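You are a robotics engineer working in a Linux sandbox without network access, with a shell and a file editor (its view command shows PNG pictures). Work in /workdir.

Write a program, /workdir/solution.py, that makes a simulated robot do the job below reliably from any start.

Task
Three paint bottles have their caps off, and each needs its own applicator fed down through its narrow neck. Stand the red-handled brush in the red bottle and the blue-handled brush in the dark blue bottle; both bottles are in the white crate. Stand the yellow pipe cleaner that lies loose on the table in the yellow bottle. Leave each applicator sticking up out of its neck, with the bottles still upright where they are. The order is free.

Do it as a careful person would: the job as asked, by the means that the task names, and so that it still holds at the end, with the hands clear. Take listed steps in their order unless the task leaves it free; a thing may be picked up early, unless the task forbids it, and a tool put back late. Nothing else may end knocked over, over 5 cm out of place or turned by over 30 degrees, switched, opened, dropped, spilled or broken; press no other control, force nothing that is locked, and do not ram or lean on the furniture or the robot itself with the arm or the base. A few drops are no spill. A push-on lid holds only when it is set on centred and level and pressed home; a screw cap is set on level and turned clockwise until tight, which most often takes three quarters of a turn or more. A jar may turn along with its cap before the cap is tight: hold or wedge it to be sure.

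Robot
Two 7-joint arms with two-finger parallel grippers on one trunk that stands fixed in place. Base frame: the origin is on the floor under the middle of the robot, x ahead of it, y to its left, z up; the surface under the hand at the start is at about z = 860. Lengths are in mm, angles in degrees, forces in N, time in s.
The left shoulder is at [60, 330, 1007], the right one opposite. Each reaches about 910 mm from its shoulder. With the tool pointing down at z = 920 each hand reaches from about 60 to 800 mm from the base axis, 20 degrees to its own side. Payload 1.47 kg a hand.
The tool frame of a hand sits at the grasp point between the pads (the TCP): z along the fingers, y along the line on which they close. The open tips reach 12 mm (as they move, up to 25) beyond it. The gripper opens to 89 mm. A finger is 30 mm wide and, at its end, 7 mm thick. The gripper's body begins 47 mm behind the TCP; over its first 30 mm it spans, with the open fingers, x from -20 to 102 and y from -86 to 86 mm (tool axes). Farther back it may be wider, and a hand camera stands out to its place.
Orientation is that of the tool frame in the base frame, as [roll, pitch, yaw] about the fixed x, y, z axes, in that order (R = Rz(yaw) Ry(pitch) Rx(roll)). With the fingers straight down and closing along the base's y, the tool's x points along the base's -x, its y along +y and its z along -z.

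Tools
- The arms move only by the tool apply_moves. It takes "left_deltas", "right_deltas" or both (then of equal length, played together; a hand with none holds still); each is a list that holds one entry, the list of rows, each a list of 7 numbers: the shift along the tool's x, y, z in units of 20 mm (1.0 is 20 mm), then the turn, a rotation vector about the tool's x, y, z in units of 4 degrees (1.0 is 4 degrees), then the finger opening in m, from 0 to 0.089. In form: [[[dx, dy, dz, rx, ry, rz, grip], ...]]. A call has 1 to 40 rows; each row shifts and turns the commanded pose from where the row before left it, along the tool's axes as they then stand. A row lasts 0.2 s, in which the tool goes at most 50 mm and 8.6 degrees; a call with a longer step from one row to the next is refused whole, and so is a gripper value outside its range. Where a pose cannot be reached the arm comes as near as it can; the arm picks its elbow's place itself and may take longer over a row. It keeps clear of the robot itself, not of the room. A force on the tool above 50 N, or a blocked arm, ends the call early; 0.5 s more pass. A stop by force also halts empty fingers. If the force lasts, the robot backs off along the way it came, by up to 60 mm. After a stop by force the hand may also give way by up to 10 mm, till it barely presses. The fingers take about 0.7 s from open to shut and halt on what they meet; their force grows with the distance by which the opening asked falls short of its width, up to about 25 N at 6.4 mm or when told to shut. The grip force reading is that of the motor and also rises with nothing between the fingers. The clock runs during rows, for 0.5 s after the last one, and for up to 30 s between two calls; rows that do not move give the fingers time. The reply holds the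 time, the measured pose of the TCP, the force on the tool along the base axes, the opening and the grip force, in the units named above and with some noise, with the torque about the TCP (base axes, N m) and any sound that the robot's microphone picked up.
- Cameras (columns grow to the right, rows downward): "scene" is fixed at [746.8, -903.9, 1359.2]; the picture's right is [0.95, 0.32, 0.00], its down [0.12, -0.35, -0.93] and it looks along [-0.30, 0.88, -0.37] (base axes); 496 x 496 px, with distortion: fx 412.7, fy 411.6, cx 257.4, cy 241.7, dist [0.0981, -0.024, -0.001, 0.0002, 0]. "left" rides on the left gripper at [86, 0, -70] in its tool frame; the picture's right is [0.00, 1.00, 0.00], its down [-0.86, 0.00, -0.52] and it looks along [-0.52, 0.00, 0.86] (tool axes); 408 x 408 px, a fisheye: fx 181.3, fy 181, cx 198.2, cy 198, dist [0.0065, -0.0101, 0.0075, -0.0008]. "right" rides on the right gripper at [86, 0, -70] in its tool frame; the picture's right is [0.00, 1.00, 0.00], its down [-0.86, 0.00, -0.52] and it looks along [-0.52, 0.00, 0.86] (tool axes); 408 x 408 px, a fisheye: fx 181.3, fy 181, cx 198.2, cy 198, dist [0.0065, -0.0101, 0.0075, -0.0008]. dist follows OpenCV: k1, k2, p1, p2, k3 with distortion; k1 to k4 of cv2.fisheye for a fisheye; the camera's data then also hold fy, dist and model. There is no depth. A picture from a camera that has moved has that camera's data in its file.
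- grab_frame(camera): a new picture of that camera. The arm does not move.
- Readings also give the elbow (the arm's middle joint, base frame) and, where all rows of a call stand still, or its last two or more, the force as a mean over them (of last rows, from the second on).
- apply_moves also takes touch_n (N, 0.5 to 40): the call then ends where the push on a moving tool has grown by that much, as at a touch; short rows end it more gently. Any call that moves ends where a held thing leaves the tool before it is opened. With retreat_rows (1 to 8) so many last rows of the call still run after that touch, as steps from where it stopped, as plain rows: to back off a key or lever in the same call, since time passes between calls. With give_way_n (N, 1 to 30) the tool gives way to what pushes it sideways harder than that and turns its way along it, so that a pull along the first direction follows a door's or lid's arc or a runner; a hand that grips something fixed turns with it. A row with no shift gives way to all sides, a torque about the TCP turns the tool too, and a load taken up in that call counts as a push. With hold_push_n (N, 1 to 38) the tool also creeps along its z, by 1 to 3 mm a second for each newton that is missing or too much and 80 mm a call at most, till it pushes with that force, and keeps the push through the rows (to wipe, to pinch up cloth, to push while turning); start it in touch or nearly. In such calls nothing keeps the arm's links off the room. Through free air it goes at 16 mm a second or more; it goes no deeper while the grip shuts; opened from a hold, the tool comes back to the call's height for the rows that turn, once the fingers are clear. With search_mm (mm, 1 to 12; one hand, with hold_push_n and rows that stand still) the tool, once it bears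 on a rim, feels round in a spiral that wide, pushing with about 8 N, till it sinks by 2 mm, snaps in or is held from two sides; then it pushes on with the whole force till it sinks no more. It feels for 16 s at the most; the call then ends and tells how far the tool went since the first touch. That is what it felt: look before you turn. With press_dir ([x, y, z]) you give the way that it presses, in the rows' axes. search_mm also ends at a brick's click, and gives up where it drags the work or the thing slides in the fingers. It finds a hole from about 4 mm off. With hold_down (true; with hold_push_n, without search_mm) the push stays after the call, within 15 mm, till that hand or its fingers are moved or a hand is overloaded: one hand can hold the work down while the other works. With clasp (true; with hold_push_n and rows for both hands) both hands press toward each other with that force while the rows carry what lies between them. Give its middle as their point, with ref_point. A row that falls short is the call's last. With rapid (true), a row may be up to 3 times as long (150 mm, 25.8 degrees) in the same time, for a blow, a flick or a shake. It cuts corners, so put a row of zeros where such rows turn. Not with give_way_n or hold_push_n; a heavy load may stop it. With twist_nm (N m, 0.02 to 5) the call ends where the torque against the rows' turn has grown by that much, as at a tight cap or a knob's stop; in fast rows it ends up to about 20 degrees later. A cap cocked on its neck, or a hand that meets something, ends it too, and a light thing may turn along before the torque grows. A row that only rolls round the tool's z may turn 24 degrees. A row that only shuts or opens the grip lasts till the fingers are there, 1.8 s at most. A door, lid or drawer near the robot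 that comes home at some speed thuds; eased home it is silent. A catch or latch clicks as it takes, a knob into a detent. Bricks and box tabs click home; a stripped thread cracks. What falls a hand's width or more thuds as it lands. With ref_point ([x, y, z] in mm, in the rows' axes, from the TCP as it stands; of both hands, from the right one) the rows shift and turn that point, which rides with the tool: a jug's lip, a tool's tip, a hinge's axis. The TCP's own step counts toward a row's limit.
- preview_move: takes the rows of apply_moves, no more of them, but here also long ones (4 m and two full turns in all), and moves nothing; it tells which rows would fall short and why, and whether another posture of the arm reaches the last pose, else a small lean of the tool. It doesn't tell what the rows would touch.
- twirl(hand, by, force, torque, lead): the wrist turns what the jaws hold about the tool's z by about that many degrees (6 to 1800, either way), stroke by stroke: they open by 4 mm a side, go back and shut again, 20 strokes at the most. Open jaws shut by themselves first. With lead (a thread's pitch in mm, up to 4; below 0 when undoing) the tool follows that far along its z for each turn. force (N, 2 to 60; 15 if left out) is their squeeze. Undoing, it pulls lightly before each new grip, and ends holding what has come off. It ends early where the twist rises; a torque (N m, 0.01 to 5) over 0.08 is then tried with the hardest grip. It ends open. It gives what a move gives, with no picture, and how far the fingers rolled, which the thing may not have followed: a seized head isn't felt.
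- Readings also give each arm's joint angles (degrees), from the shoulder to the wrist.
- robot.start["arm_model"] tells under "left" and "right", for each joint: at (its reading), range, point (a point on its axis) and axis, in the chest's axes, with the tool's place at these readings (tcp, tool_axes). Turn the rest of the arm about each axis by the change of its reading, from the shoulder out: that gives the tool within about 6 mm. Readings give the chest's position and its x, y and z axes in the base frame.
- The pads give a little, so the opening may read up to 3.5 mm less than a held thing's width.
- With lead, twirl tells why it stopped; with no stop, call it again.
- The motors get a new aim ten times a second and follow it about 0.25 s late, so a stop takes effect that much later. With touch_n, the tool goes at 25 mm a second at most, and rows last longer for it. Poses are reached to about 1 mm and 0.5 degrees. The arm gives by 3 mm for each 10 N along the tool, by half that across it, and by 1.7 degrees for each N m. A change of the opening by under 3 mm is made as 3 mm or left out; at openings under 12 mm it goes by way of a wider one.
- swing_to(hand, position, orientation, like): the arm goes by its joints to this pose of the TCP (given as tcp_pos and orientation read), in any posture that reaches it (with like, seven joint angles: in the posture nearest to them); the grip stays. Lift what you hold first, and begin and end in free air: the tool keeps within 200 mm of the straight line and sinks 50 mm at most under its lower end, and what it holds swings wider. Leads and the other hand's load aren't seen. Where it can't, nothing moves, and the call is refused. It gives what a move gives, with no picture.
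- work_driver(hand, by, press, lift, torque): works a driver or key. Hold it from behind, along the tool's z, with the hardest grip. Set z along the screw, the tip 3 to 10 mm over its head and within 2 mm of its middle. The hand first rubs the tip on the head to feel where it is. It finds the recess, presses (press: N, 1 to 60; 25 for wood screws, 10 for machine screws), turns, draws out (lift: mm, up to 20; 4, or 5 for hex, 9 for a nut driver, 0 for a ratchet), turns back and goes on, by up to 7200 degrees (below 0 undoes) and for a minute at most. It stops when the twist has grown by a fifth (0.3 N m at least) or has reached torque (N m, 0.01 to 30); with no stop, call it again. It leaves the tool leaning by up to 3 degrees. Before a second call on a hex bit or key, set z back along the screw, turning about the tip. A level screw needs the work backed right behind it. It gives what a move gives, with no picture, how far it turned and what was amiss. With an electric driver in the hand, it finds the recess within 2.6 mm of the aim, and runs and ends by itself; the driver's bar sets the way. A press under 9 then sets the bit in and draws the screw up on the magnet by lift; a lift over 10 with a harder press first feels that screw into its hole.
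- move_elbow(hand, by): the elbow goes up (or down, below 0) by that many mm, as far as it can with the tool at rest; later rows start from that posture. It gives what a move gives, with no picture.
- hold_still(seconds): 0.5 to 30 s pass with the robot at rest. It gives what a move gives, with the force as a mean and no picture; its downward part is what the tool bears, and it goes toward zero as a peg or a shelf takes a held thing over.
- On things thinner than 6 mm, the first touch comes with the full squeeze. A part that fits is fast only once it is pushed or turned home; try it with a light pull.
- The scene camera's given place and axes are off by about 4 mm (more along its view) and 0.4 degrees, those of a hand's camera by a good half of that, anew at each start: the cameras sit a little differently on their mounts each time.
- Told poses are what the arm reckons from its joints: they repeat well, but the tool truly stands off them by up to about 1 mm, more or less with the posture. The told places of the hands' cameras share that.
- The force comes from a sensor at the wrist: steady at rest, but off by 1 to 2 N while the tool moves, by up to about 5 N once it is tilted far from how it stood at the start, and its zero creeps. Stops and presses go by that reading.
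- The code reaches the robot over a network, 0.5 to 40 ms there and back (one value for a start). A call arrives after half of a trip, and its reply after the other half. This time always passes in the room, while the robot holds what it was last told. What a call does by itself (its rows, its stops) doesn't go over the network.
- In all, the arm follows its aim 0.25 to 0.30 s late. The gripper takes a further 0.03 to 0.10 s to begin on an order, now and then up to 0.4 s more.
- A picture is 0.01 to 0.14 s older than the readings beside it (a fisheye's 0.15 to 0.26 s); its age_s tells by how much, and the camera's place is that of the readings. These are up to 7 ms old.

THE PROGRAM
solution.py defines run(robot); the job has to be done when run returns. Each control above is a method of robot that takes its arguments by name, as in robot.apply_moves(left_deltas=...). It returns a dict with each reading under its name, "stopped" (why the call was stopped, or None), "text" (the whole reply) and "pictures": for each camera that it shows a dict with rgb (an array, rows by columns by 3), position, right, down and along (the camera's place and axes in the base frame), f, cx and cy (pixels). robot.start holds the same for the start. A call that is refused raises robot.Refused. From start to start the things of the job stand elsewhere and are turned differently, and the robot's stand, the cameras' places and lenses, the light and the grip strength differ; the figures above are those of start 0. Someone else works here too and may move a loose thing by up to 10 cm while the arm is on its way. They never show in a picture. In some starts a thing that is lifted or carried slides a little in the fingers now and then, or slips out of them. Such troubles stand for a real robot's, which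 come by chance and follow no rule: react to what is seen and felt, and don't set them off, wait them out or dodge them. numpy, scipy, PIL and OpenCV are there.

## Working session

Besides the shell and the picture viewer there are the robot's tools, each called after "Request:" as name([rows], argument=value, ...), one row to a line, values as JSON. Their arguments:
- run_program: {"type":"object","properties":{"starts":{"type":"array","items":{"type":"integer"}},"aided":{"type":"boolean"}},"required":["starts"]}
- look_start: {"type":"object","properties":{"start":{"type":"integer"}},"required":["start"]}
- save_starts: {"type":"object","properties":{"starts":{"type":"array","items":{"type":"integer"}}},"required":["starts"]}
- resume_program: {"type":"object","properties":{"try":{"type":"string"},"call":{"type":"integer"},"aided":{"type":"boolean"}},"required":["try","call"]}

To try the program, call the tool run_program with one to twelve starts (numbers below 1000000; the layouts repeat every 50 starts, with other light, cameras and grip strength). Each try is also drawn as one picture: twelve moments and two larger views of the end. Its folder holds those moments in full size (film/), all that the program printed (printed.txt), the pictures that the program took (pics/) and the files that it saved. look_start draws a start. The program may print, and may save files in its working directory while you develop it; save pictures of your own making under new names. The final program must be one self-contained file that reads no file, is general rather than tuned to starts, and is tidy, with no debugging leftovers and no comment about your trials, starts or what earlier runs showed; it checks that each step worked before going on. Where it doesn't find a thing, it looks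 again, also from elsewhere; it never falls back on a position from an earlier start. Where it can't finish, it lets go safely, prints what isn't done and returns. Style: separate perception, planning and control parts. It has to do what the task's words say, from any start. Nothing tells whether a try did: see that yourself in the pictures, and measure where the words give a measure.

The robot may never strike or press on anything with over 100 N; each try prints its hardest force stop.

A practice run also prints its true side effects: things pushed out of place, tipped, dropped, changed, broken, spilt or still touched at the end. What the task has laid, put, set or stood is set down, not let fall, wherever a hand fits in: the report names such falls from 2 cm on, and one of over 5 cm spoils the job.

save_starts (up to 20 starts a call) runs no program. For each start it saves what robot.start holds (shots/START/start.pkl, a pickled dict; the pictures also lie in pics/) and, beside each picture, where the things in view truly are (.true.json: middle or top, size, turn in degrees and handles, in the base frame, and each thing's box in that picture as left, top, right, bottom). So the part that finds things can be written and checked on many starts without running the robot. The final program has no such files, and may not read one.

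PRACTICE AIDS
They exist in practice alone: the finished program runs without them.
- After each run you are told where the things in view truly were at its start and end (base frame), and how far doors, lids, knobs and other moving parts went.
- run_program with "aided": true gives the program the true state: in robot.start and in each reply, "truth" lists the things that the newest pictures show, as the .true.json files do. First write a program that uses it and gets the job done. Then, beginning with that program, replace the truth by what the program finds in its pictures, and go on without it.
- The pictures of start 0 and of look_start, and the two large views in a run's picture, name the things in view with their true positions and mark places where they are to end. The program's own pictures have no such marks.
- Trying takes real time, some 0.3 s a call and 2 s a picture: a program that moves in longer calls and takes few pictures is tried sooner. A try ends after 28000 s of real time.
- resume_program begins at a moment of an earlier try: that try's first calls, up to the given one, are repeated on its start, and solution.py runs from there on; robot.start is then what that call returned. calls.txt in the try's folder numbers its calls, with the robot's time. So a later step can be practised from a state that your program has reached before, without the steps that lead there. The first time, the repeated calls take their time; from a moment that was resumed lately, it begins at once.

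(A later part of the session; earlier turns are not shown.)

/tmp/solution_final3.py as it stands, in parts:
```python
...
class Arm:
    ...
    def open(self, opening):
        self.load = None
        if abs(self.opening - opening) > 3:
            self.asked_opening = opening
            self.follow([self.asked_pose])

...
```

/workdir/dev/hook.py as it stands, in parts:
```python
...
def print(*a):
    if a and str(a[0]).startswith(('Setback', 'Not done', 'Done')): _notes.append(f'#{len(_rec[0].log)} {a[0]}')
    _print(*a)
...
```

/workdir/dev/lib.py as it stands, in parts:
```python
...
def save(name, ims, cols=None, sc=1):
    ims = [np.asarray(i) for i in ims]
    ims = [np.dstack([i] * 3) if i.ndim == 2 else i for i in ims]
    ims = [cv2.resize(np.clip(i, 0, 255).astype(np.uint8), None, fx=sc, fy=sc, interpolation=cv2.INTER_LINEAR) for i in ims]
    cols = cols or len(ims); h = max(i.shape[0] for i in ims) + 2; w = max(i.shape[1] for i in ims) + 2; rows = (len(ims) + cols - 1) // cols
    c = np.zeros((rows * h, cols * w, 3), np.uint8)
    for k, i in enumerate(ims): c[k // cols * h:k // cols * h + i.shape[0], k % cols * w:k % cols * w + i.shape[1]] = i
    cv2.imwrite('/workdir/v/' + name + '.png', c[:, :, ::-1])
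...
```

Request:
run_program(starts=[124,125,126,127,128,129,130,131,132,133,134,135])

```text
start 124: the program ran to its end; ended at 307 s after 174 calls; force stops 0; side effects: none; picture: runs/029_start124/film.png
truly, at the start (base frame, mm): art brush middle [415.0, -115.0, 865.0], turned 123.0 degrees; paint red top [800.0, 37.0, 871.0], turned 180.0 degrees; art brush middle [237.0, 134.0, 865.0], turned -42.0 degrees; paint blue top [848.0, 74.0, 871.0], turned 180.0 degrees; pipe cleaner middle [226.0, -222.0, 855.0], turned 90.0 degrees; paint yellow top [425.0, -278.0, 864.0], turned -34.0 degrees; paint bottle middle [425.0, -278.0, 933.0], turned -34.0 degrees; scribbled scrap middle [474.0, 159.0, 860.0], turned -152.0 degrees; mixing pot middle [500.0, 295.0, 890.0], turned 180.0 degrees; paint bowl middle [543.0, -203.0, 918.0], turned 180.0 degrees; paint bowl middle [543.0, -203.0, 910.0], turned 180.0 degrees; paint bowl middle [543.0, -203.0, 903.0], turned 180.0 degrees; foil dish middle [624.0, 87.0, 872.0], turned 180.0 degrees; paint bowl middle [543.0, -203.0, 895.0], turned 180.0 degrees; paint bowl middle [543.0, -203.0, 888.0], turned 180.0 degrees; left snap tab of the clear bead box middle [488.0, -363.0, 890.0], turned to -0.0 degrees (shut 0.0, open 60.0)
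truly, at the end (base frame, mm): art brush middle [798.0, 35.0, 983.0], turned -11.0 degrees; paint red top [800.0, 37.0, 871.0], turned 180.0 degrees; art brush middle [847.0, 75.0, 983.0], turned -4.0 degrees; paint blue top [848.0, 74.0, 871.0], turned 180.0 degrees; pipe cleaner middle [436.0, -279.0, 993.0], turned -85.0 degrees; paint yellow top [425.0, -278.0, 864.0], turned -34.0 degrees; paint bottle middle [425.0, -278.0, 933.0], turned -34.0 degrees; right snap tab of the clear bead box middle [492.0, -503.0, 890.0], turned to -0.0 degrees (shut 0.0, open 60.0); left snap tab of the clear bead box middle [488.0, -363.0, 890.0], turned to -0.0 degrees (shut 0.0, open 60.0); clear bead box lid middle [545.0, -431.0, 892.0], turned to -0.0 degrees (shut 0.0, open 100.0); wooden plaque middle [510.0, 510.0, 864.0], turned 180.0 degrees; wooden bead middle [548.0, -497.0, 869.0], turned 180.0 degrees; clear bead box middle [544.0, -431.0, 875.0], turned -179.0 degrees; mixing pot middle [500.0, 295.0, 890.0], turned 180.0 degrees; wooden bead middle [555.0, -409.0, 869.0], turned 180.0 degrees; wooden stirrer middle [550.0, 440.0, 861.0], turned 176.0 degrees
truly, parts that move: left snap tab of the clear bead box turns from 0 (shut) to 60 (open) degrees: -0 at the start, -0 to -0 on the way, -0 at the end; right snap tab of the clear bead box turns from 0 (shut) to 60 (open) degrees: -0 at the start, -0 to -0 on the way, -0 at the end; clear bead box lid turns from 0 (shut) to 100 (open) degrees: -0 at the start, -0 to -0 on the way, -0 at the end; craft glue pump slides from 0 (shut) to 13 (open) mm: -0 at the start, -0 to -0 on the way, -0 at the end
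Done: all three applicators stand in their bottles.

start 125: the program ran to its end; ended at 296 s after 179 calls; force stops 0; side effects: none; picture: runs/029_start125/film.png
truly, at the start (base frame, mm): art brush middle [324.0, 97.0, 865.0], turned -128.0 degrees; paint red top [800.0, 37.0, 871.0], turned 180.0 degrees; art brush middle [443.0, -38.0, 865.0], turned -178.0 degrees; paint blue top [848.0, 74.0, 871.0], turned 180.0 degrees; pipe cleaner middle [226.0, -222.0, 855.0], turned 90.0 degrees; paint yellow top [419.0, -123.0, 864.0], turned -64.0 degrees; paint bottle middle [419.0, -123.0, 933.0], turned -64.0 degrees; scribbled scrap middle [474.0, 159.0, 860.0], turned -152.0 degrees; paint bowl middle [543.0, -203.0, 918.0], turned 180.0 degrees; paint bowl middle [543.0, -203.0, 910.0], turned 180.0 degrees; mixing pot middle [500.0, 295.0, 890.0], turned 180.0 degrees; paint bowl middle [543.0, -203.0, 903.0], turned 180.0 degrees; paint bowl middle [543.0, -203.0, 895.0], turned 180.0 degrees; paint bowl middle [543.0, -203.0, 888.0], turned 180.0 degrees; left snap tab of the clear bead box middle [488.0, -363.0, 890.0], turned to -0.0 degrees (shut 0.0, open 60.0); paint pot middle [605.0, 262.0, 890.0], turned 180.0 degrees
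truly, at the end (base frame, mm): art brush middle [799.0, 37.0, 983.0], turned -5.0 degrees; paint red top [800.0, 37.0, 871.0], turned 180.0 degrees; art brush middle [847.0, 75.0, 983.0], turned -13.0 degrees; paint blue top [848.0, 74.0, 871.0], turned 180.0 degrees; pipe cleaner middle [415.0, -114.0, 991.0], turned 36.0 degrees; paint yellow top [419.0, -123.0, 864.0], turned -64.0 degrees; right snap tab of the clear bead box middle [492.0, -503.0, 890.0], turned to -0.0 degrees (shut 0.0, open 60.0); left snap tab of the clear bead box middle [488.0, -363.0, 890.0], turned to -0.0 degrees (shut 0.0, open 60.0); clear bead box lid middle [545.0, -431.0, 892.0], turned to -0.0 degrees (shut 0.0, open 100.0); wooden plaque middle [510.0, 510.0, 864.0], turned 180.0 degrees; wooden bead middle [548.0, -497.0, 869.0], turned 180.0 degrees; clear bead box middle [544.0, -431.0, 875.0], turned -179.0 degrees; mixing pot middle [500.0, 295.0, 890.0], turned 180.0 degrees; wooden bead middle [555.0, -409.0, 869.0], turned 180.0 degrees; wooden stirrer middle [550.0, 440.0, 861.0], turned 176.0 degrees; wooden bead middle [570.0, -443.0, 869.0], turned 180.0 degrees
truly, parts that move: left snap tab of the clear bead box turns from 0 (shut) to 60 (open) degrees: -0 at the start, -0 to -0 on the way, -0 at the end; right snap tab of the clear bead box turns from 0 (shut) to 60 (open) degrees: -0 at the start, -0 to -0 on the way, -0 at the end; clear bead box lid turns from 0 (shut) to 100 (open) degrees: -0 at the start, -0 to -0 on the way, -0 at the end; left snap tab of the frosted bead box turns from 0 (shut) to 60 (open) degrees: -0 at the start, -0 to -0 on the way, -0 at the end; craft glue pump slides from 0 (shut) to 13 (open) mm: -0 at the start, -0 to -0 on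 the way, -0 at the end
Done: all three applicators stand in their bottles.

start 126: the program ran to its end; ended at 401 s after 234 calls; force stops 0; side effects: none; picture: runs/029_start126/film.png
truly, at the start (base frame, mm): art brush middle [416.0, -10.0, 865.0], turned -167.0 degrees; paint red top [800.0, -13.0, 871.0], turned 180.0 degrees; art brush middle [252.0, -43.0, 865.0], turned 74.0 degrees; pipe cleaner middle [226.0, -272.0, 855.0], turned 90.0 degrees; paint yellow top [277.0, -214.0, 864.0], turned 22.0 degrees; paint bottle middle [277.0, -214.0, 933.0], turned 22.0 degrees; paint bowl middle [543.0, -253.0, 918.0], turned 180.0 degrees; paint bowl middle [543.0, -253.0, 910.0], turned 180.0 degrees; paint bowl middle [543.0, -253.0, 903.0], turned 180.0 degrees; left snap tab of the clear bead box middle [488.0, -413.0, 890.0], turned to -0.0 degrees (shut 0.0, open 60.0); paint bowl middle [543.0, -253.0, 895.0], turned 180.0 degrees; paint bowl middle [543.0, -253.0, 888.0], turned 180.0 degrees; wooden bead middle [523.0, -375.0, 869.0], turned 180.0 degrees; scribbled scrap middle [474.0, 109.0, 860.0], turned -152.0 degrees; mixing pot middle [500.0, 245.0, 890.0], turned 180.0 degrees; clear bead box lid middle [545.0, -481.0, 892.0], turned to -0.0 degrees (shut 0.0, open 100.0)
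truly, at the end (base frame, mm): art brush middle [799.0, -13.0, 983.0], turned -8.0 degrees; paint red top [799.0, -13.0, 871.0], turned 180.0 degrees; art brush middle [848.0, 25.0, 983.0], turned -2.0 degrees; pipe cleaner middle [269.0, -211.0, 986.0], turned 79.0 degrees; paint yellow top [277.0, -214.0, 864.0], turned 22.0 degrees; left snap tab of the clear bead box middle [488.0, -413.0, 890.0], turned to -0.0 degrees (shut 0.0, open 60.0); right snap tab of the clear bead box middle [492.0, -553.0, 890.0], turned to -0.0 degrees (shut 0.0, open 60.0); clear bead box lid middle [545.0, -481.0, 892.0], turned to -0.0 degrees (shut 0.0, open 100.0); paint bottle middle [277.0, -214.0, 933.0], turned 22.0 degrees; wooden plaque middle [510.0, 460.0, 864.0], turned 180.0 degrees; wooden bead middle [525.0, -465.0, 869.0], turned 180.0 degrees; wooden bead middle [539.0, -516.0, 869.0], turned 180.0 degrees; clear bead box middle [544.0, -481.0, 875.0], turned -179.0 degrees; wooden bead middle [555.0, -459.0, 869.0], turned 180.0 degrees; wooden bead middle [570.0, -493.0, 869.0], turned 180.0 degrees; wooden bead middle [572.0, -448.0, 869.0], turned 180.0 degrees
truly, parts that move: left snap tab of the clear bead box turns from 0 (shut) to 60 (open) degrees: -0 at the start, -0 to -0 on the way, -0 at the end; clear bead box lid turns from 0 (shut) to 100 (open) degrees: -0 at the start, -0 to -0 on the way, -0 at the end; right snap tab of the clear bead box turns from 0 (shut) to 60 (open) degrees: -0 at the start, -0 to -0 on the way, -0 at the end; craft glue pump slides from 0 (shut) to 13 (open) mm: -0 at the start, -0 to -0 on the way, -0 at the end
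Done: all three applicators stand in their bottles.

start 127: the program ran to its end; ended at 285 s after 169 calls; force stops 0; side effects: none; picture: runs/029_start127/film.png
truly, at the start (base frame, mm): art brush middle [234.0, -40.0, 865.0], turned -88.0 degrees; paint red top [800.0, 87.0, 871.0], turned 180.0 degrees; art brush middle [369.0, 132.0, 865.0], turned -7.0 degrees; paint blue top [848.0, 124.0, 871.0], turned 180.0 degrees; pipe cleaner middle [226.0, -172.0, 855.0], turned 90.0 degrees; paint yellow top [348.0, -83.0, 864.0], turned 0.0 degrees; paint bottle middle [348.0, -83.0, 933.0], turned 0.0 degrees; paint bowl middle [543.0, -153.0, 918.0], turned 180.0 degrees; paint bowl middle [543.0, -153.0, 910.0], turned 180.0 degrees; scribbled scrap middle [474.0, 209.0, 860.0], turned -152.0 degrees; paint bowl middle [543.0, -153.0, 903.0], turned 180.0 degrees; paint bowl middle [543.0, -153.0, 895.0], turned 180.0 degrees; paint bowl middle [543.0, -153.0, 888.0], turned 180.0 degrees; mixing pot middle [500.0, 345.0, 890.0], turned 180.0 degrees; left snap tab of the clear bead box middle [488.0, -313.0, 890.0], turned to -0.0 degrees (shut 0.0, open 60.0); wooden bead middle [545.0, -262.0, 869.0], turned 180.0 degrees
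truly, at the end (base frame, mm): art brush middle [798.0, 87.0, 983.0], turned -10.0 degrees; paint red top [800.0, 87.0, 871.0], turned 180.0 degrees; art brush middle [847.0, 125.0, 983.0], turned -5.0 degrees; paint blue top [848.0, 124.0, 871.0], turned 180.0 degrees; pipe cleaner middle [355.0, -77.0, 989.0], turned -39.0 degrees; paint yellow top [348.0, -83.0, 864.0], turned 0.0 degrees; right snap tab of the clear bead box middle [492.0, -453.0, 890.0], turned to -0.0 degrees (shut 0.0, open 60.0); mixing pot middle [500.0, 345.0, 890.0], turned 180.0 degrees; left snap tab of the clear bead box middle [488.0, -313.0, 890.0], turned to -0.0 degrees (shut 0.0, open 60.0); clear bead box lid middle [545.0, -381.0, 892.0], turned to -0.0 degrees (shut 0.0, open 100.0); wooden plaque middle [510.0, 560.0, 864.0], turned 180.0 degrees; wooden bead middle [548.0, -447.0, 869.0], turned 180.0 degrees; left snap tab of the frosted bead box middle [510.0, -643.0, 890.0], turned to -0.0 degrees (shut 0.0, open 60.0); clear bead box middle [544.0, -381.0, 875.0], turned -179.0 degrees; wooden stirrer middle [550.0, 490.0, 861.0], turned 176.0 degrees; wooden bead middle [572.0, -481.0, 869.0], turned 180.0 degrees
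truly, parts that move: left snap tab of the clear bead box turns from 0 (shut) to 60 (open) degrees: -0 at the start, -0 to -0 on the way, -0 at the end; right snap tab of the clear bead box turns from 0 (shut) to 60 (open) degrees: -0 at the start, -0 to -0 on the way, -0 at the end; clear bead box lid turns from 0 (shut) to 100 (open) degrees: -0 at the start, -0 to -0 on the way, -0 at the end; left snap tab of the frosted bead box turns from 0 (shut) to 60 (open) degrees: -0 at the start, -0 to -0 on the way, -0 at the end; craft glue pump slides from 0 (shut) to 13 (open) mm: -0 at the start, -0 to -0 on the way, -0 at the end
Done: all three applicators stand in their bottles.

start 128: the program ran to its end; ended at 384 s after 223 calls; force stops 0; side effects: none; picture: runs/029_start128/film.png
truly, at the start (base frame, mm): art brush middle [373.0, -149.0, 865.0], turned -72.0 degrees; paint red top [800.0, 37.0, 871.0], turned 180.0 degrees; art brush middle [431.0, 103.0, 865.0], turned 178.0 degrees; pipe cleaner middle [226.0, -222.0, 855.0], turned 90.0 degrees; paint yellow top [226.0, -81.0, 864.0], turned 142.0 degrees; paint bottle middle [226.0, -81.0, 933.0], turned 142.0 degrees; paint bowl middle [543.0, -203.0, 918.0], turned 180.0 degrees; paint bowl middle [543.0, -203.0, 910.0], turned 180.0 degrees; paint bowl middle [543.0, -203.0, 903.0], turned 180.0 degrees; left snap tab of the clear bead box middle [488.0, -363.0, 890.0], turned to -0.0 degrees (shut 0.0, open 60.0); paint bowl middle [543.0, -203.0, 895.0], turned 180.0 degrees; paint bowl middle [543.0, -203.0, 888.0], turned 180.0 degrees; scribbled scrap middle [474.0, 159.0, 860.0], turned -152.0 degrees; wooden bead middle [523.0, -325.0, 869.0], turned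 180.0 degrees; wooden bead middle [545.0, -312.0, 869.0], turned 180.0 degrees; mixing pot middle [500.0, 295.0, 890.0], turned 180.0 degrees
truly, at the end (base frame, mm): art brush middle [798.0, 37.0, 983.0], turned 0.0 degrees; paint red top [800.0, 37.0, 871.0], turned 180.0 degrees; art brush middle [848.0, 75.0, 983.0], turned -7.0 degrees; paint blue top [848.0, 74.0, 871.0], turned 180.0 degrees; pipe cleaner middle [236.0, -80.0, 993.0], turned -70.0 degrees; paint yellow top [226.0, -81.0, 864.0], turned 142.0 degrees; right snap tab of the clear bead box middle [492.0, -503.0, 890.0], turned to -0.0 degrees (shut 0.0, open 60.0); left snap tab of the clear bead box middle [488.0, -363.0, 890.0], turned to -0.0 degrees (shut 0.0, open 60.0); clear bead box lid middle [545.0, -431.0, 892.0], turned to -0.0 degrees (shut 0.0, open 100.0); wooden bead middle [512.0, -487.0, 869.0], turned 180.0 degrees; wooden bead middle [510.0, -532.0, 869.0], turned 180.0 degrees; wooden plaque middle [510.0, 510.0, 864.0], turned 180.0 degrees; wooden bead middle [510.0, -399.0, 869.0], turned 180.0 degrees; rubber stamp middle [490.0, 630.0, 899.0], turned -102.0 degrees; wooden bead middle [525.0, -415.0, 869.0], turned 180.0 degrees; wooden bead middle [539.0, -466.0, 869.0], turned 180.0 degrees
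truly, parts that move: left snap tab of the clear bead box turns from 0 (shut) to 60 (open) degrees: -0 at the start, -0 to -0 on the way, -0 at the end; right snap tab of the clear bead box turns from 0 (shut) to 60 (open) degrees: -0 at the start, -0 to -0 on the way, -0 at the end; craft glue pump slides from 0 (shut) to 13 (open) mm: -0 at the start, -0 to -0 on the way, -0 at the end; clear bead box lid turns from 0 (shut) to 100 (open) degrees: -0 at the start, -0 to -0 on the way, -0 at the end
Setback: the red brush slipped out of the right hand.
Done: all three applicators stand in their bottles.

start 129: the program ran to its end; ended at 298 s after 167 calls; force stops 0; side effects: none; picture: runs/029_start129/film.png
truly, at the start (base frame, mm): art brush middle [303.0, 56.0, 865.0], turned -5.0 degrees; paint red top [800.0, 37.0, 871.0], turned 180.0 degrees; art brush middle [278.0, -84.0, 865.0], turned -160.0 degrees; paint blue top [848.0, 74.0, 871.0], turned 180.0 degrees; pipe cleaner middle [226.0, -222.0, 855.0], turned 90.0 degrees; paint yellow top [422.0, -189.0, 864.0], turned -124.0 degrees; paint bottle middle [422.0, -189.0, 933.0], turned -124.0 degrees; scribbled scrap middle [474.0, 159.0, 860.0], turned -152.0 degrees; paint bowl middle [543.0, -203.0, 918.0], turned 180.0 degrees; paint bowl middle [543.0, -203.0, 910.0], turned 180.0 degrees; left snap tab of the clear bead box middle [488.0, -363.0, 890.0], turned to -0.0 degrees (shut 0.0, open 60.0); paint bowl middle [543.0, -203.0, 903.0], turned 180.0 degrees; mixing pot middle [500.0, 295.0, 890.0], turned 180.0 degrees; paint bowl middle [543.0, -203.0, 895.0], turned 180.0 degrees; paint bowl middle [543.0, -203.0, 888.0], turned 180.0 degrees; paint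 pot middle [605.0, 262.0, 890.0], turned 180.0 degrees
truly, at the end (base frame, mm): art brush middle [799.0, 36.0, 983.0], turned -10.0 degrees; paint red top [800.0, 37.0, 871.0], turned 180.0 degrees; art brush middle [847.0, 75.0, 983.0], turned -1.0 degrees; paint blue top [848.0, 74.0, 871.0], turned 180.0 degrees; pipe cleaner middle [432.0, -190.0, 993.0], turned -79.0 degrees; paint yellow top [422.0, -189.0, 864.0], turned -124.0 degrees; right snap tab of the clear bead box middle [492.0, -503.0, 890.0], turned to -0.0 degrees (shut 0.0, open 60.0); left snap tab of the clear bead box middle [488.0, -363.0, 890.0], turned to -0.0 degrees (shut 0.0, open 60.0); clear bead box lid middle [545.0, -431.0, 892.0], turned to -0.0 degrees (shut 0.0, open 100.0); wooden plaque middle [510.0, 510.0, 864.0], turned 180.0 degrees; wooden bead middle [548.0, -497.0, 869.0], turned 180.0 degrees; clear bead box middle [544.0, -431.0, 875.0], turned -179.0 degrees; mixing pot middle [500.0, 295.0, 890.0], turned 180.0 degrees; paint bottle middle [422.0, -189.0, 933.0], turned -124.0 degrees; wooden stirrer middle [550.0, 440.0, 861.0], turned 176.0 degrees; wooden bead middle [570.0, -443.0, 869.0], turned 180.0 degrees
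truly, parts that move: left snap tab of the clear bead box turns from 0 (shut) to 60 (open) degrees: -0 at the start, -0 to -0 on the way, -0 at the end; right snap tab of the clear bead box turns from 0 (shut) to 60 (open) degrees: -0 at the start, -0 to -0 on the way, -0 at the end; clear bead box lid turns from 0 (shut) to 100 (open) degrees: -0 at the start, -0 to -0 on the way, -0 at the end; craft glue pump slides from 0 (shut) to 13 (open) mm: -0 at the start, -0 to -0 on the way, -0 at the end; left snap tab of the frosted bead box turns from 0 (shut) to 60 (open) degrees: -0 at the start, -0 to -0 on the way, -0 at the end
Done: all three applicators stand in their bottles.

start 130: the program ran to its end; ended at 611 s after 384 calls; force stops 0; side effects: none; picture: runs/029_start130/film.png
truly, at the start (base frame, mm): art brush middle [423.0, 85.0, 865.0], turned -161.0 degrees; paint red top [800.0, 87.0, 871.0], turned 180.0 degrees; art brush middle [235.0, 161.0, 865.0], turned 122.0 degrees; paint blue top [848.0, 124.0, 871.0], turned 180.0 degrees; pipe cleaner middle [226.0, -172.0, 855.0], turned 90.0 degrees; paint yellow top [222.0, -102.0, 864.0], turned -156.0 degrees; paint bottle middle [222.0, -102.0, 933.0], turned -156.0 degrees; paint bowl middle [543.0, -153.0, 918.0], turned 180.0 degrees; paint bowl middle [543.0, -153.0, 910.0], turned 180.0 degrees; paint bowl middle [543.0, -153.0, 903.0], turned 180.0 degrees; paint bowl middle [543.0, -153.0, 895.0], turned 180.0 degrees; scribbled scrap middle [474.0, 209.0, 860.0], turned -152.0 degrees; paint bowl middle [543.0, -153.0, 888.0], turned 180.0 degrees; mixing pot middle [500.0, 345.0, 890.0], turned 180.0 degrees; left snap tab of the clear bead box middle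 [488.0, -313.0, 890.0], turned to -0.0 degrees (shut 0.0, open 60.0); craft feather middle [675.0, -159.0, 937.0], turned 151.0 degrees
truly, at the end (base frame, mm): art brush middle [801.0, 87.0, 983.0], turned 93.0 degrees; paint red top [800.0, 87.0, 871.0], turned 180.0 degrees; art brush middle [457.0, -72.0, 910.0], turned 140.0 degrees; paint blue top [848.0, 124.0, 871.0], turned 180.0 degrees; pipe cleaner middle [231.0, -97.0, 991.0], turned -46.0 degrees; paint yellow top [222.0, -102.0, 864.0], turned -156.0 degrees; right snap tab of the clear bead box middle [492.0, -453.0, 890.0], turned to -0.0 degrees (shut 0.0, open 60.0); mixing pot middle [500.0, 345.0, 890.0], turned 180.0 degrees; left snap tab of the clear bead box middle [488.0, -313.0, 890.0], turned to -0.0 degrees (shut 0.0, open 60.0); clear bead box lid middle [545.0, -381.0, 892.0], turned to -0.0 degrees (shut 0.0, open 100.0); wooden plaque middle [510.0, 560.0, 864.0], turned 180.0 degrees; left snap tab of the frosted bead box middle [510.0, -643.0, 890.0], turned to -0.0 degrees (shut 0.0, open 60.0); wooden stirrer middle [550.0, 490.0, 861.0], turned 176.0 degrees; clear bead box middle [544.0, -381.0, 875.0], turned -179.0 degrees; rubber stamp middle [490.0, 680.0, 899.0], turned -102.0 degrees; wooden bead middle [572.0, -481.0, 869.0], turned 180.0 degrees
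truly, parts that move: left snap tab of the clear bead box turns from 0 (shut) to 60 (open) degrees: -0 at the start, -0 to -0 on the way, -0 at the end; right snap tab of the clear bead box turns from 0 (shut) to 60 (open) degrees: -0 at the start, -0 to -0 on the way, -0 at the end; clear bead box lid turns from 0 (shut) to 100 (open) degrees: -0 at the start, -0 to -0 on the way, -0 at the end; left snap tab of the frosted bead box turns from 0 (shut) to 60 (open) degrees: -0 at the start, -0 to -0 on the way, -0 at the end
Setback: the blue brush slipped out of the right hand.
Setback: the blue brush is not to be seen on the table.
Setback: the blue brush is not to be seen on the table.
Setback: the blue brush is not to be seen on the table.
Setback: the blue brush is not to be seen on the table.
Setback: the blue brush is not to be seen on the table.
Setback: the blue brush is not to be seen on the table.
Setback: the blue brush is not to be seen on the table.
Not done: the blue brush does not stand in the blue bottle.

start 131: the program ran to its end; ended at 280 s after 167 calls; force stops 0; side effects: none; picture: runs/029_start131/film.png
truly, at the start (base frame, mm): art brush middle [234.0, -161.0, 865.0], turned -141.0 degrees; paint red top [800.0, -13.0, 871.0], turned 180.0 degrees; art brush middle [263.0, 17.0, 865.0], turned -6.0 degrees; pipe cleaner middle [226.0, -272.0, 855.0], turned 90.0 degrees; paint yellow top [423.0, -227.0, 864.0], turned -63.0 degrees; scribbled scrap middle [474.0, 109.0, 860.0], turned -152.0 degrees; paint bottle middle [423.0, -227.0, 933.0], turned -63.0 degrees; mixing pot middle [500.0, 245.0, 890.0], turned 180.0 degrees; foil dish middle [624.0, 37.0, 872.0], turned -180.0 degrees; paint pot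 middle [605.0, 212.0, 890.0], turned 180.0 degrees; small plastic cup middle [690.0, -74.0, 987.0], turned -180.0 degrees; small plastic cup middle [690.0, -74.0, 983.0], turned -180.0 degrees; small plastic cup middle [690.0, -74.0, 979.0], turned -180.0 degrees; small plastic cup middle [690.0, -74.0, 976.0], turned -180.0 degrees; small plastic cup middle [690.0, -74.0, 972.0], turned -180.0 degrees; small plastic cup middle [690.0, -74.0, 969.0], turned -180.0 degrees
truly, at the end (base frame, mm): art brush middle [799.0, -15.0, 983.0], turned -8.0 degrees; paint red top [800.0, -13.0, 871.0], turned -180.0 degrees; art brush middle [846.0, 23.0, 983.0], turned -10.0 degrees; pipe cleaner middle [432.0, -221.0, 992.0], turned -45.0 degrees; paint yellow top [423.0, -227.0, 864.0], turned -63.0 degrees; left snap tab of the clear bead box middle [488.0, -412.0, 890.0], turned to -0.0 degrees (shut 0.0, open 60.0); right snap tab of the clear bead box middle [492.0, -552.0, 890.0], turned to -0.0 degrees (shut 0.0, open 60.0); glue stick cap middle [490.0, 680.0, 943.0], turned -90.0 degrees; rubber stamp middle [490.0, 580.0, 899.0], turned -102.0 degrees; clear bead box lid middle [545.0, -481.0, 892.0], turned to -0.0 degrees (shut 0.0, open 100.0); wooden bead middle [508.0, -493.0, 869.0], turned 180.0 degrees; wooden bead middle [510.0, -449.0, 869.0], turned 180.0 degrees; wooden bead middle [506.0, -405.0, 869.0], turned 180.0 degrees; paint bottle middle [423.0, -227.0, 933.0], turned -63.0 degrees; wooden plaque middle [510.0, 460.0, 864.0], turned -180.0 degrees; wooden bead middle [512.0, -537.0, 869.0], turned 180.0 degrees
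truly, parts that move: left snap tab of the clear bead box turns from 0 (shut) to 60 (open) degrees: -0 at the start, -0 to -0 on the way, -0 at the end; right snap tab of the clear bead box turns from 0 (shut) to 60 (open) degrees: -0 at the start, -0 to -0 on the way, -0 at the end; clear bead box lid turns from 0 (shut) to 100 (open) degrees: -0 at the start, -0 to -0 on the way, -0 at the end; craft glue pump slides from 0 (shut) to 13 (open) mm: -0 at the start, -0 to -0 on the way, -0 at the end
Done: all three applicators stand in their bottles.

start 132: the program ran to its end; ended at 284 s after 167 calls; force stops 0; side effects: none; picture: runs/029_start132/film.png
truly, at the start (base frame, mm): art brush middle [321.0, 35.0, 865.0], turned 180.0 degrees; paint red top [850.0, 87.0, 871.0], turned 180.0 degrees; art brush middle [421.0, 119.0, 865.0], turned 12.0 degrees; paint blue top [898.0, 124.0, 871.0], turned 180.0 degrees; pipe cleaner middle [276.0, -172.0, 855.0], turned 90.0 degrees; paint yellow top [475.0, -64.0, 864.0], turned -66.0 degrees; paint bottle middle [475.0, -64.0, 933.0], turned -66.0 degrees; paint bowl middle [593.0, -153.0, 918.0], turned 180.0 degrees; paint bowl middle [593.0, -153.0, 910.0], turned 180.0 degrees; paint bowl middle [593.0, -153.0, 903.0], turned 180.0 degrees; paint bowl middle [593.0, -153.0, 895.0], turned 180.0 degrees; paint bowl middle [593.0, -153.0, 888.0], turned 180.0 degrees; left snap tab of the clear bead box middle [538.0, -313.0, 890.0], turned to -0.0 degrees (shut 0.0, open 60.0); scribbled scrap middle [524.0, 209.0, 860.0], turned -152.0 degrees; mixing pot middle [550.0, 345.0, 890.0], turned 180.0 degrees; clear bead box lid middle [595.0, -381.0, 892.0], turned to -0.0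 degrees (shut 0.0, open 100.0)
truly, at the end (base frame, mm): art brush middle [849.0, 87.0, 983.0], turned -15.0 degrees; paint red top [850.0, 87.0, 871.0], turned 180.0 degrees; art brush middle [896.0, 123.0, 983.0], turned 0.0 degrees; paint blue top [898.0, 124.0, 871.0], turned 180.0 degrees; pipe cleaner middle [471.0, -55.0, 992.0], turned 39.0 degrees; paint yellow top [475.0, -64.0, 864.0], turned -66.0 degrees; right snap tab of the clear bead box middle [542.0, -453.0, 890.0], turned to -0.0 degrees (shut 0.0, open 60.0); mixing pot middle [550.0, 345.0, 890.0], turned 180.0 degrees; left snap tab of the clear bead box middle [538.0, -313.0, 890.0], turned to -0.0 degrees (shut 0.0, open 60.0); clear bead box lid middle [595.0, -381.0, 892.0], turned to -0.0 degrees (shut 0.0, open 100.0); wooden plaque middle [560.0, 560.0, 864.0], turned 180.0 degrees; left snap tab of the frosted bead box middle [560.0, -643.0, 890.0], turned to -0.0 degrees (shut 0.0, open 60.0); wooden bead middle [598.0, -447.0, 869.0], turned 180.0 degrees; rubber stamp middle [540.0, 680.0, 899.0], turned -102.0 degrees; wooden stirrer middle [600.0, 490.0, 861.0], turned 176.0 degrees; clear bead box middle [594.0, -381.0, 875.0], turned -179.0 degrees
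truly, parts that move: left snap tab of the clear bead box turns from 0 (shut) to 60 (open) degrees: -0 at the start, -0 to -0 on the way, -0 at the end; clear bead box lid turns from 0 (shut) to 100 (open) degrees: -0 at the start, -0 to -0 on the way, -0 at the end; right snap tab of the clear bead box turns from 0 (shut) to 60 (open) degrees: -0 at the start, -0 to -0 on the way, -0 at the end; left snap tab of the frosted bead box turns from 0 (shut) to 60 (open) degrees: -0 at the start, -0 to -0 on the way, -0 at the end; craft glue pump slides from 0 (shut) to 13 (open) mm: -0 at the start, -0 to -0 on the way, -0 at the end
Done: all three applicators stand in their bottles.

start 133: the program ran to its end; ended at 279 s after 170 calls; force stops 0; side effects: none; picture: runs/029_start133/film.png
truly, at the start (base frame, mm): art brush middle [256.0, -15.0, 865.0], turned -70.0 degrees; paint red top [800.0, 87.0, 871.0], turned 180.0 degrees; art brush middle [277.0, 183.0, 865.0], turned -174.0 degrees; paint blue top [848.0, 124.0, 871.0], turned -180.0 degrees; pipe cleaner middle [226.0, -172.0, 855.0], turned 90.0 degrees; paint yellow top [497.0, 62.0, 864.0], turned 114.0 degrees; paint bowl middle [543.0, -153.0, 918.0], turned -180.0 degrees; paint bottle middle [497.0, 62.0, 933.0], turned 114.0 degrees; paint bowl middle [543.0, -153.0, 910.0], turned -180.0 degrees; paint bowl middle [543.0, -153.0, 903.0], turned -180.0 degrees; paint bowl middle [543.0, -153.0, 895.0], turned -180.0 degrees; scribbled scrap middle [474.0, 209.0, 860.0], turned -152.0 degrees; paint bowl middle [543.0, -153.0, 888.0], turned -180.0 degrees; left snap tab of the clear bead box middle [488.0, -312.0, 890.0], turned to -0.0 degrees (shut 0.0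, open 60.0); mixing pot middle [500.0, 345.0, 890.0], turned 180.0 degrees; craft feather middle [675.0, -159.0, 937.0], turned 151.0 degrees
truly, at the end (base frame, mm): art brush middle [798.0, 88.0, 983.0], turned -4.0 degrees; paint red top [799.0, 87.0, 871.0], turned 180.0 degrees; art brush middle [847.0, 125.0, 983.0], turned 8.0 degrees; paint blue top [848.0, 124.0, 871.0], turned -180.0 degrees; pipe cleaner middle [502.0, 71.0, 993.0], turned -24.0 degrees; paint yellow top [497.0, 62.0, 864.0], turned 114.0 degrees; right snap tab of the clear bead box middle [492.0, -452.0, 890.0], turned to -0.0 degrees (shut 0.0, open 60.0); mixing pot middle [500.0, 345.0, 890.0], turned 180.0 degrees; left snap tab of the clear bead box middle [488.0, -312.0, 890.0], turned to -0.0 degrees (shut 0.0, open 60.0); clear bead box lid middle [545.0, -381.0, 892.0], turned to -0.0 degrees (shut 0.0, open 100.0); wooden plaque middle [510.0, 560.0, 864.0], turned -180.0 degrees; wooden bead middle [548.0, -447.0, 869.0], turned 180.0 degrees; left snap tab of the frosted bead box middle [511.0, -643.0, 890.0], turned to -0.0 degrees (shut 0.0, open 60.0); wooden stirrer middle [550.0, 490.0, 861.0], turned 176.0 degrees; clear bead box middle [545.0, -381.0, 875.0], turned -178.0 degrees; rubber stamp middle [490.0, 680.0, 899.0], turned -102.0 degrees
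truly, parts that move: left snap tab of the clear bead box turns from 0 (shut) to 60 (open) degrees: -0 at the start, -0 to -0 on the way, -0 at the end; right snap tab of the clear bead box turns from 0 (shut) to 60 (open) degrees: -0 at the start, -0 to -0 on the way, -0 at the end; clear bead box lid turns from 0 (shut) to 100 (open) degrees: -0 at the start, -0 to -0 on the way, -0 at the end; craft glue pump slides from 0 (shut) to 13 (open) mm: -0 at the start, -0 to -0 on the way, -0 at the end; left snap tab of the frosted bead box turns from 0 (shut) to 60 (open) degrees: -0 at the start, -0 to -0 on the way, -0 at the end
Done: all three applicators stand in their bottles.

start 134: the program ran to its end; ended at 284 s after 166 calls; force stops 0; side effects: none; picture: runs/029_start134/film.png
truly, at the start (base frame, mm): art brush middle [291.0, -9.0, 865.0], turned -176.0 degrees; paint red top [800.0, 37.0, 871.0], turned 180.0 degrees; art brush middle [359.0, -77.0, 865.0], turned 164.0 degrees; paint blue top [848.0, 74.0, 871.0], turned 180.0 degrees; pipe cleaner middle [226.0, -222.0, 855.0], turned 90.0 degrees; paint yellow top [487.0, 52.0, 864.0], turned -45.0 degrees; paint bottle middle [487.0, 52.0, 933.0], turned -45.0 degrees; paint bowl middle [543.0, -203.0, 918.0], turned 180.0 degrees; paint bowl middle [543.0, -203.0, 910.0], turned 180.0 degrees; paint bowl middle [543.0, -203.0, 903.0], turned 180.0 degrees; paint bowl middle [543.0, -203.0, 895.0], turned 180.0 degrees; scribbled scrap middle [474.0, 159.0, 860.0], turned -152.0 degrees; left snap tab of the clear bead box middle [488.0, -363.0, 890.0], turned to -0.0 degrees (shut 0.0, open 60.0); paint bowl middle [543.0, -203.0, 888.0], turned 180.0 degrees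; mixing pot middle [500.0, 295.0, 890.0], turned 180.0 degrees; paint pot middle [605.0, 262.0, 890.0], turned 180.0 degrees
truly, at the end (base frame, mm): art brush middle [799.0, 38.0, 983.0], turned -9.0 degrees; paint red top [800.0, 37.0, 871.0], turned 180.0 degrees; art brush middle [847.0, 75.0, 983.0], turned -5.0 degrees; paint blue top [848.0, 74.0, 871.0], turned 180.0 degrees; pipe cleaner middle [486.0, 62.0, 992.0], turned 24.0 degrees; paint yellow top [487.0, 52.0, 864.0], turned -45.0 degrees; right snap tab of the clear bead box middle [492.0, -503.0, 890.0], turned to -0.0 degrees (shut 0.0, open 60.0); left snap tab of the clear bead box middle [488.0, -363.0, 890.0], turned to -0.0 degrees (shut 0.0, open 60.0); clear bead box lid middle [545.0, -431.0, 892.0], turned to -0.0 degrees (shut 0.0, open 100.0); wooden plaque middle [510.0, 510.0, 864.0], turned 180.0 degrees; clear bead box middle [544.0, -431.0, 875.0], turned -179.0 degrees; mixing pot middle [500.0, 295.0, 890.0], turned 180.0 degrees; wooden bead middle [555.0, -409.0, 869.0], turned 180.0 degrees; wooden stirrer middle [550.0, 440.0, 861.0], turned 176.0 degrees; wooden bead middle [570.0, -443.0, 869.0], turned 180.0 degrees; wooden bead middle [574.0, -487.0, 869.0], turned 180.0 degrees
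truly, parts that move: left snap tab of the clear bead box turns from 0 (shut) to 60 (open) degrees: -0 at the start, -0 to -0 on the way, -0 at the end; right snap tab of the clear bead box turns from 0 (shut) to 60 (open) degrees: -0 at the start, -0 to -0 on the way, -0 at the end; craft glue pump slides from 0 (shut) to 13 (open) mm: -0 at the start, -0 to -0 on the way, -0 at the end; clear bead box lid turns from 0 (shut) to 100 (open) degrees: -0 at the start, -0 to -0 on the way, -0 at the end
Done: all three applicators stand in their bottles.

start 135: the program ran to its end; ended at 337 s after 195 calls; force stops 0; side effects: none; picture: runs/029_start135/film.png
truly, at the start (base frame, mm): art brush middle [387.0, -50.0, 865.0], turned 6.0 degrees; paint red top [800.0, -13.0, 871.0], turned 180.0 degrees; art brush middle [207.0, -102.0, 865.0], turned 107.0 degrees; paint blue top [848.0, 24.0, 871.0], turned 180.0 degrees; pipe cleaner middle [226.0, -272.0, 855.0], turned 90.0 degrees; paint yellow top [412.0, -207.0, 864.0], turned -11.0 degrees; paint bottle middle [412.0, -207.0, 933.0], turned -11.0 degrees; scribbled scrap middle [474.0, 109.0, 860.0], turned -152.0 degrees; mixing pot middle [500.0, 245.0, 890.0], turned 180.0 degrees; paint bowl middle [543.0, -253.0, 918.0], turned 180.0 degrees; paint bowl middle [543.0, -253.0, 910.0], turned 180.0 degrees; paint pot middle [605.0, 212.0, 890.0], turned 180.0 degrees; foil dish middle [624.0, 37.0, 872.0], turned 180.0 degrees; left snap tab of the clear bead box middle [488.0, -413.0, 890.0], turned to -0.0 degrees (shut 0.0, open 60.0); paint bowl middle [543.0, -253.0, 903.0], turned 180.0 degrees; paint bowl middle [543.0, -253.0, 895.0], turned 180.0 degrees
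truly, at the end (base frame, mm): art brush middle [798.0, -14.0, 983.0], turned -11.0 degrees; paint red top [799.0, -13.0, 871.0], turned 180.0 degrees; art brush middle [846.0, 24.0, 983.0], turned -7.0 degrees; paint blue top [848.0, 24.0, 871.0], turned 180.0 degrees; pipe cleaner middle [422.0, -208.0, 991.0], turned -79.0 degrees; paint yellow top [412.0, -207.0, 864.0], turned -11.0 degrees; left snap tab of the clear bead box middle [488.0, -413.0, 890.0], turned to -0.0 degrees (shut 0.0, open 60.0); right snap tab of the clear bead box middle [492.0, -553.0, 890.0], turned to -0.0 degrees (shut 0.0, open 60.0); rubber stamp middle [490.0, 580.0, 899.0], turned -102.0 degrees; clear bead box lid middle [545.0, -481.0, 892.0], turned to -0.0 degrees (shut 0.0, open 100.0); wooden plaque middle [510.0, 460.0, 864.0], turned 180.0 degrees; paint bottle middle [412.0, -207.0, 933.0], turned -11.0 degrees; clear bead box middle [544.0, -481.0, 875.0], turned -179.0 degrees; wooden bead middle [548.0, -547.0, 869.0], turned 180.0 degrees; wooden bead middle [570.0, -493.0, 869.0], turned 180.0 degrees; wooden bead middle [572.0, -448.0, 869.0], turned 180.0 degrees
truly, parts that move: left snap tab of the clear bead box turns from 0 (shut) to 60 (open) degrees: -0 at the start, -0 to -0 on the way, -0 at the end; right snap tab of the clear bead box turns from 0 (shut) to 60 (open) degrees: -0 at the start, -0 to -0 on the way, -0 at the end; clear bead box lid turns from 0 (shut) to 100 (open) degrees: -0 at the start, -0 to -0 on the way, -0 at the end; craft glue pump slides from 0 (shut) to 13 (open) mm: -0 at the start, -0 to -0 on the way, -0 at the end
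Setback: the red brush slipped out of the right hand.
Done: all three applicators stand in their bottles.
```

```bash
cd /workdir && ls runs/029_start130/pics | head -70 | tr '\n' ' '; echo; sed -n 30,62p runs/029_start130/calls.txt | tr '\n' ';'; echo; python3 dev/events.py 013 016 017 018 02 2>/dev/null | grep -v '^0' | cut -c1-190 | head -50
```

```text
000_left.json 000_left.png 000_right.json 000_right.png 000_scene.json 000_scene.png 002_right.json 002_right.png 005_left.json 005_left.png 007_right.json 007_right.png 009_left.json 009_left.png 011_right.json 011_right.png 014_left.json 014_left.png 016_right.json 016_right.png 018_left.json 018_left.png 020_right.json 020_right.png 024_left.json 024_left.png 026_left.json 026_left.png 028_left.json 028_left.png 031_left.json 031_left.png 033_left.json 033_left.png 035_left.json 035_left.png 040_right.json 040_right.png 045_right.json 045_right.png 055_left.json 055_left.png 061_right.json 061_right.png 063_left.json 063_left.png 065_right.json 065_right.png 068_left.json 068_left.png 070_right.json 070_right.png 072_left.json 072_left.png 075_right.json 075_right.png 077_left.json 077_left.png 079_right.json 079_right.png 082_left.json 082_left.png 084_right.json 084_right.png 086_left.json 086_left.png 088_right.json 088_right.png 091_left.json 091_left.png 
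30 39.5 s swing_to;31 39.5 s grab_frame;32 42.9 s swing_to;33 45.3 s swing_to;34 47.8 s swing_to;35 47.8 s grab_frame;36 50.5 s apply_moves;37 58.1 s apply_moves;38 58.1 s grab_frame;39 59.4 s apply_moves;40 61.7 s apply_moves;41 62.9 s apply_moves;42 64.8 s apply_moves;43 67.5 s swing_to;44 69.7 s swing_to;45 72.8 s swing_to;46 72.8 s grab_frame;47 74.2 s apply_moves;48 75.8 s apply_moves;49 77.2 s swing_to;50 79.7 s swing_to;51 79.7 s grab_frame;52 82.0 s swing_to;53 82.1 s grab_frame;54 83.3 s swing_to;55 83.3 s grab_frame;56 84.8 s swing_to;57 84.8 s grab_frame;58 86.8 s swing_to;59 86.8 s grab_frame;60 88.8 s swing_to;61 88.8 s grab_frame;62 90.7 s swing_to;
  #92-93 stand/hand_over/offer/travel/reach/swing/swin art brush0 FELL [ 304.   90. 1132.] -> [576. -60. 869.] yaw 162.0 R[424.5, -20.1, 1169.0]
  #199 stand/hand_over/offer/travel/reach/swing pipe cleaner SLID in right by [ 0.4  0.1 -5.8]
  #208-209 stand/hand_over/offer/lay_down/open/follow pipe cleaner FELL [386.  59. 871.] -> [384.  70. 870.] yaw 96.0 R[397.4, 59.8, 891.5]
  #88-89 stand/hand_over/offer/travel/reach/swing art brush0 FELL [ 451.  -26. 1064.] -> [410.  -9. 865.] yaw -172.0 R[415.6, -8.7, 1095.2]
  #82-83 stand/pick_up/pinch/feel/follow art brush0 MOVED [370. -29. 865.] -> [358. -94. 864.] yaw -174.0 R[364.6, -26.5, 914.1]
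  #115 stand/pick_up/lay_down/feel/follow scribbled scrap SLID in right by [ -0.1   0.1 -10.1]
  #193 stand/hand_over/offer/travel/reach/swing pipe cleaner SLID in right by [ 0.1  0.2 -4.1]
  #176-177 stand/pick_up/lay_down/open/follow pipe cleaner FELL [373.   6. 870.] -> [367.  -1. 870.] yaw -131.0 R[332.2, 47.4, 900.5]
  #216-217 stand/hand_over/offer/lay_down/open/follow pipe cleaner FELL [384.  -7. 871.] -> [378. -13. 862.] yaw -135.0 R[397.2, -16.6, 885.3]
  #33-34 stand/pick_up/pinch/feel/follow art brush1 MOVED [186.  60. 865.] -> [221. 146. 865.] yaw 87.0 R[188.8, 67.3, 913.3]
  #34-35 stand/pick_up/pinch/feel/follow art brush1 MOVED [300.  50. 865.] -> [367.  38. 865.] yaw -179.0 R[294.3, 52.0, 914.3]
  #48 stand/hand_over/offer/lay_down/travel/reach/s art brush1 SLID in right by [-0.4 -0.3  4.9]
  #50 stand/hand_over/offer/lay_down/feel/follow scribbled scrap SLID in right by [ 0.  -0.2 -9. ]
  #33-34 stand/pick_up/pinch/feel/follow art brush1 MOVED [275. 129. 865.] -> [316. 195. 864.] yaw 13.0 R[285.6, 127.5, 913.2]
  #156 stand/hand_over/offer/travel/reach/swing pipe cleaner SLID in right by [ 0.3  0.1 -4.3]
  #40-41 stand/pick_up/pinch/line/follow art brush1 FELL [443. -36. 865.] -> [458. -35. 865.] yaw -179.0 R[473.5, -35.3, 1008.2]
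  #88-89 stand/pick_up/pinch/line/follow art brush0 FELL [416. -11. 865.] -> [405. -15. 925.] yaw -166.0 R[413.6, -11.1, 1084.8]
  #89-90 stand/hand_over/offer/travel/reach/swing art brush0 MOVED [405. -15. 925.] -> [403. -13. 865.] yaw -166.0 R[413.8, -11.2, 1084.4]
  #119 stand/pick_up/pinch/line/follow art brush0 SLID in right by [-89.    0.3  14. ]
  #130-131 stand/hand_over/offer/lay_down/open/follow art brush0 FELL [330. 120. 882.] -> [329. 119. 865.] yaw 1.0 R[234.1, 119.7, 889.7]
  #247-248 stand/pick_up/lay_down/open/follow pipe cleaner FELL [372.  -1. 874.] -> [382. -10. 871.] yaw -41.0 R[356.6, -22.9, 901.0]
  #357-358 lay_down/open/follow pipe cleaner FELL [370.  -1. 877.] -> [375.  -6. 869.] yaw -43.0 R[329.4, -469.9, 1199.7]
  #439-440 lay_down/open/follow pipe cleaner FELL [371.  -4. 879.] -> [372.  -5. 867.] yaw -42.0 R[330.1, -470.3, 1200.0]
  #35-36 stand/pick_up/pinch/feel/follow art brush1 MOVED [369. 132. 865.] -> [366.  80. 865.] yaw -18.0 R[379.3, 131.1, 913.8]
  #42-43 stand/hand_over/offer/travel/reach/swing art brush1 FELL [ 357.  104. 1176.] -> [ 534. -113.  875.] yaw 149.0 R[423.6, -18.5, 1172.7]
  #43-44 stand/locate/search_table/survey/open/follow art brush1 MOVED [ 534. -113.  875.] -> [ 536. -115.  864.] yaw 149.0 R[423.9, -18.2, 1173.1]
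  #117-118 stand/pick_up/pinch/feel/follow art brush0 MOVED [ 373. -149.  865.] -> [ 424. -133.  865.] yaw -66.0 R[379.5, -153.5, 914.4]
  #116-117 stand/pick_up/pinch/feel/follow art brush0 MOVED [327.  -4. 865.] -> [392. -62. 865.] yaw -118.0 R[324.6, -8.5, 914.8]
  #36-37 stand/pick_up/pinch/feel/follow art brush1 MOVED [252. -43. 865.] -> [218.  25. 865.] yaw 80.0 R[255.4, -35.6, 913.7]
  #115 stand/pick_up/pinch/line/follow art brush0 SLID in right by [-7.3  1.1 56.1]
  #115-116 stand/hand_over/offer/travel/reach/swing art brush0 FELL [ 409.  -14. 1008.] -> [401. -15. 865.] yaw -167.0 R[411.2, -12.3, 1084.7]
  #145 stand/pick_up/pinch/line/follow art brush0 SLID in right by [-96.7   0.1  -4.2]
  #154-155 stand/hand_over/offer/lay_down/feel/follow art brush0 FELL [ 382.   -1. 1068.] -> [381.   0. 865.] yaw -44.0 R[316.0, 65.0, 896.7]
  #271-272 stand/pick_up/lay_down/open/follow pipe cleaner FELL [372.  -1. 875.] -> [393. -19. 862.] yaw -40.0 R[366.0, -12.4, 901.7]
  #36-37 stand/pick_up/pinch/feel/follow art brush1 MOVED [263.  17. 865.] -> [278. -68. 864.] yaw -24.0 R[271.1, 18.0, 913.7]
  #36-37 stand/pick_up/pinch/feel/follow art brush1 MOVED [277. 183. 865.] -> [290. 126. 864.] yaw -166.0 R[273.8, 180.8, 913.6]
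  #35-36 stand/pick_up/pinch/feel/follow art brush1 MOVED [359. -77. 865.] -> [297. -77. 865.] yaw 165.0 R[354.4, -73.0, 913.4]
  #36-37 stand/pick_up/pinch/feel/follow art brush1 MOVED [316.  17. 865.] -> [306.  83. 864.] yaw 160.0 R[314.8, 17.9, 914.0]
  #116 stand/hand_over/offer/travel/reach/swing art brush0 SLID in right by [-3.  -1.3 -2.4]
  #36-37 stand/pick_up/pinch/feel/follow art brush1 MOVED [276. 136. 865.] -> [352.  96. 865.] yaw 175.0 R[269.6, 135.7, 914.4]
  #35-36 stand/pick_up/pinch/feel/follow art brush1 MOVED [330. 121. 865.] -> [381. 189. 865.] yaw -133.0 R[328.5, 112.8, 914.8]
  #85-86 stand/pick_up/pinch/feel/follow art brush0 MOVED [310. -42. 865.] -> [360. -63. 865.] yaw 167.0 R[263.7, -28.8, 913.6]
  #182-183 stand/pick_up/lay_down/open/follow pipe cleaner FELL [377.   1. 870.] -> [371.  -5. 870.] yaw -131.0 R[335.8, 43.4, 898.8]
  #123-124 stand/hand_over/offer/travel/reach/swing art brush0 FELL [ 327.   58. 1155.] -> [ 460. -122.  913.] yaw 105.0 R[426.8, -22.3, 1171.9]
  #124-125 stand/locate/search_table/survey/open/follow art brush0 MOVED [ 460. -122.  913.] -> [ 469. -145.  864.] yaw 104.0 R[426.9, -22.3, 1171.8]
```

```bash
cd /workdir && python3 - <<'E'
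from PIL import Image
import glob
d='runs/029_start130'
f=sorted(glob.glob(d+'/film/*.png'))[-1]
p=Image.open(f).convert('RGB'); print(p.size)
pics=sorted(glob.glob(d+'/pics/*.png'))
im=Image.new('RGB',(1500,500))
im.paste(p.crop((200,100,450,350)).resize((500,500),Image.LANCZOS),(0,0))
for i,k in enumerate((22,23)):
    print(pics[k]); im.paste(Image.open(pics[k]).convert('RGB').resize((500,500),Image.LANCZOS),(500+500*i,0))
im.save('v/lean130.png')
E
```

```text
(640, 400)
runs/029_start130/pics/063_left.png
runs/029_start130/pics/065_right.png
```

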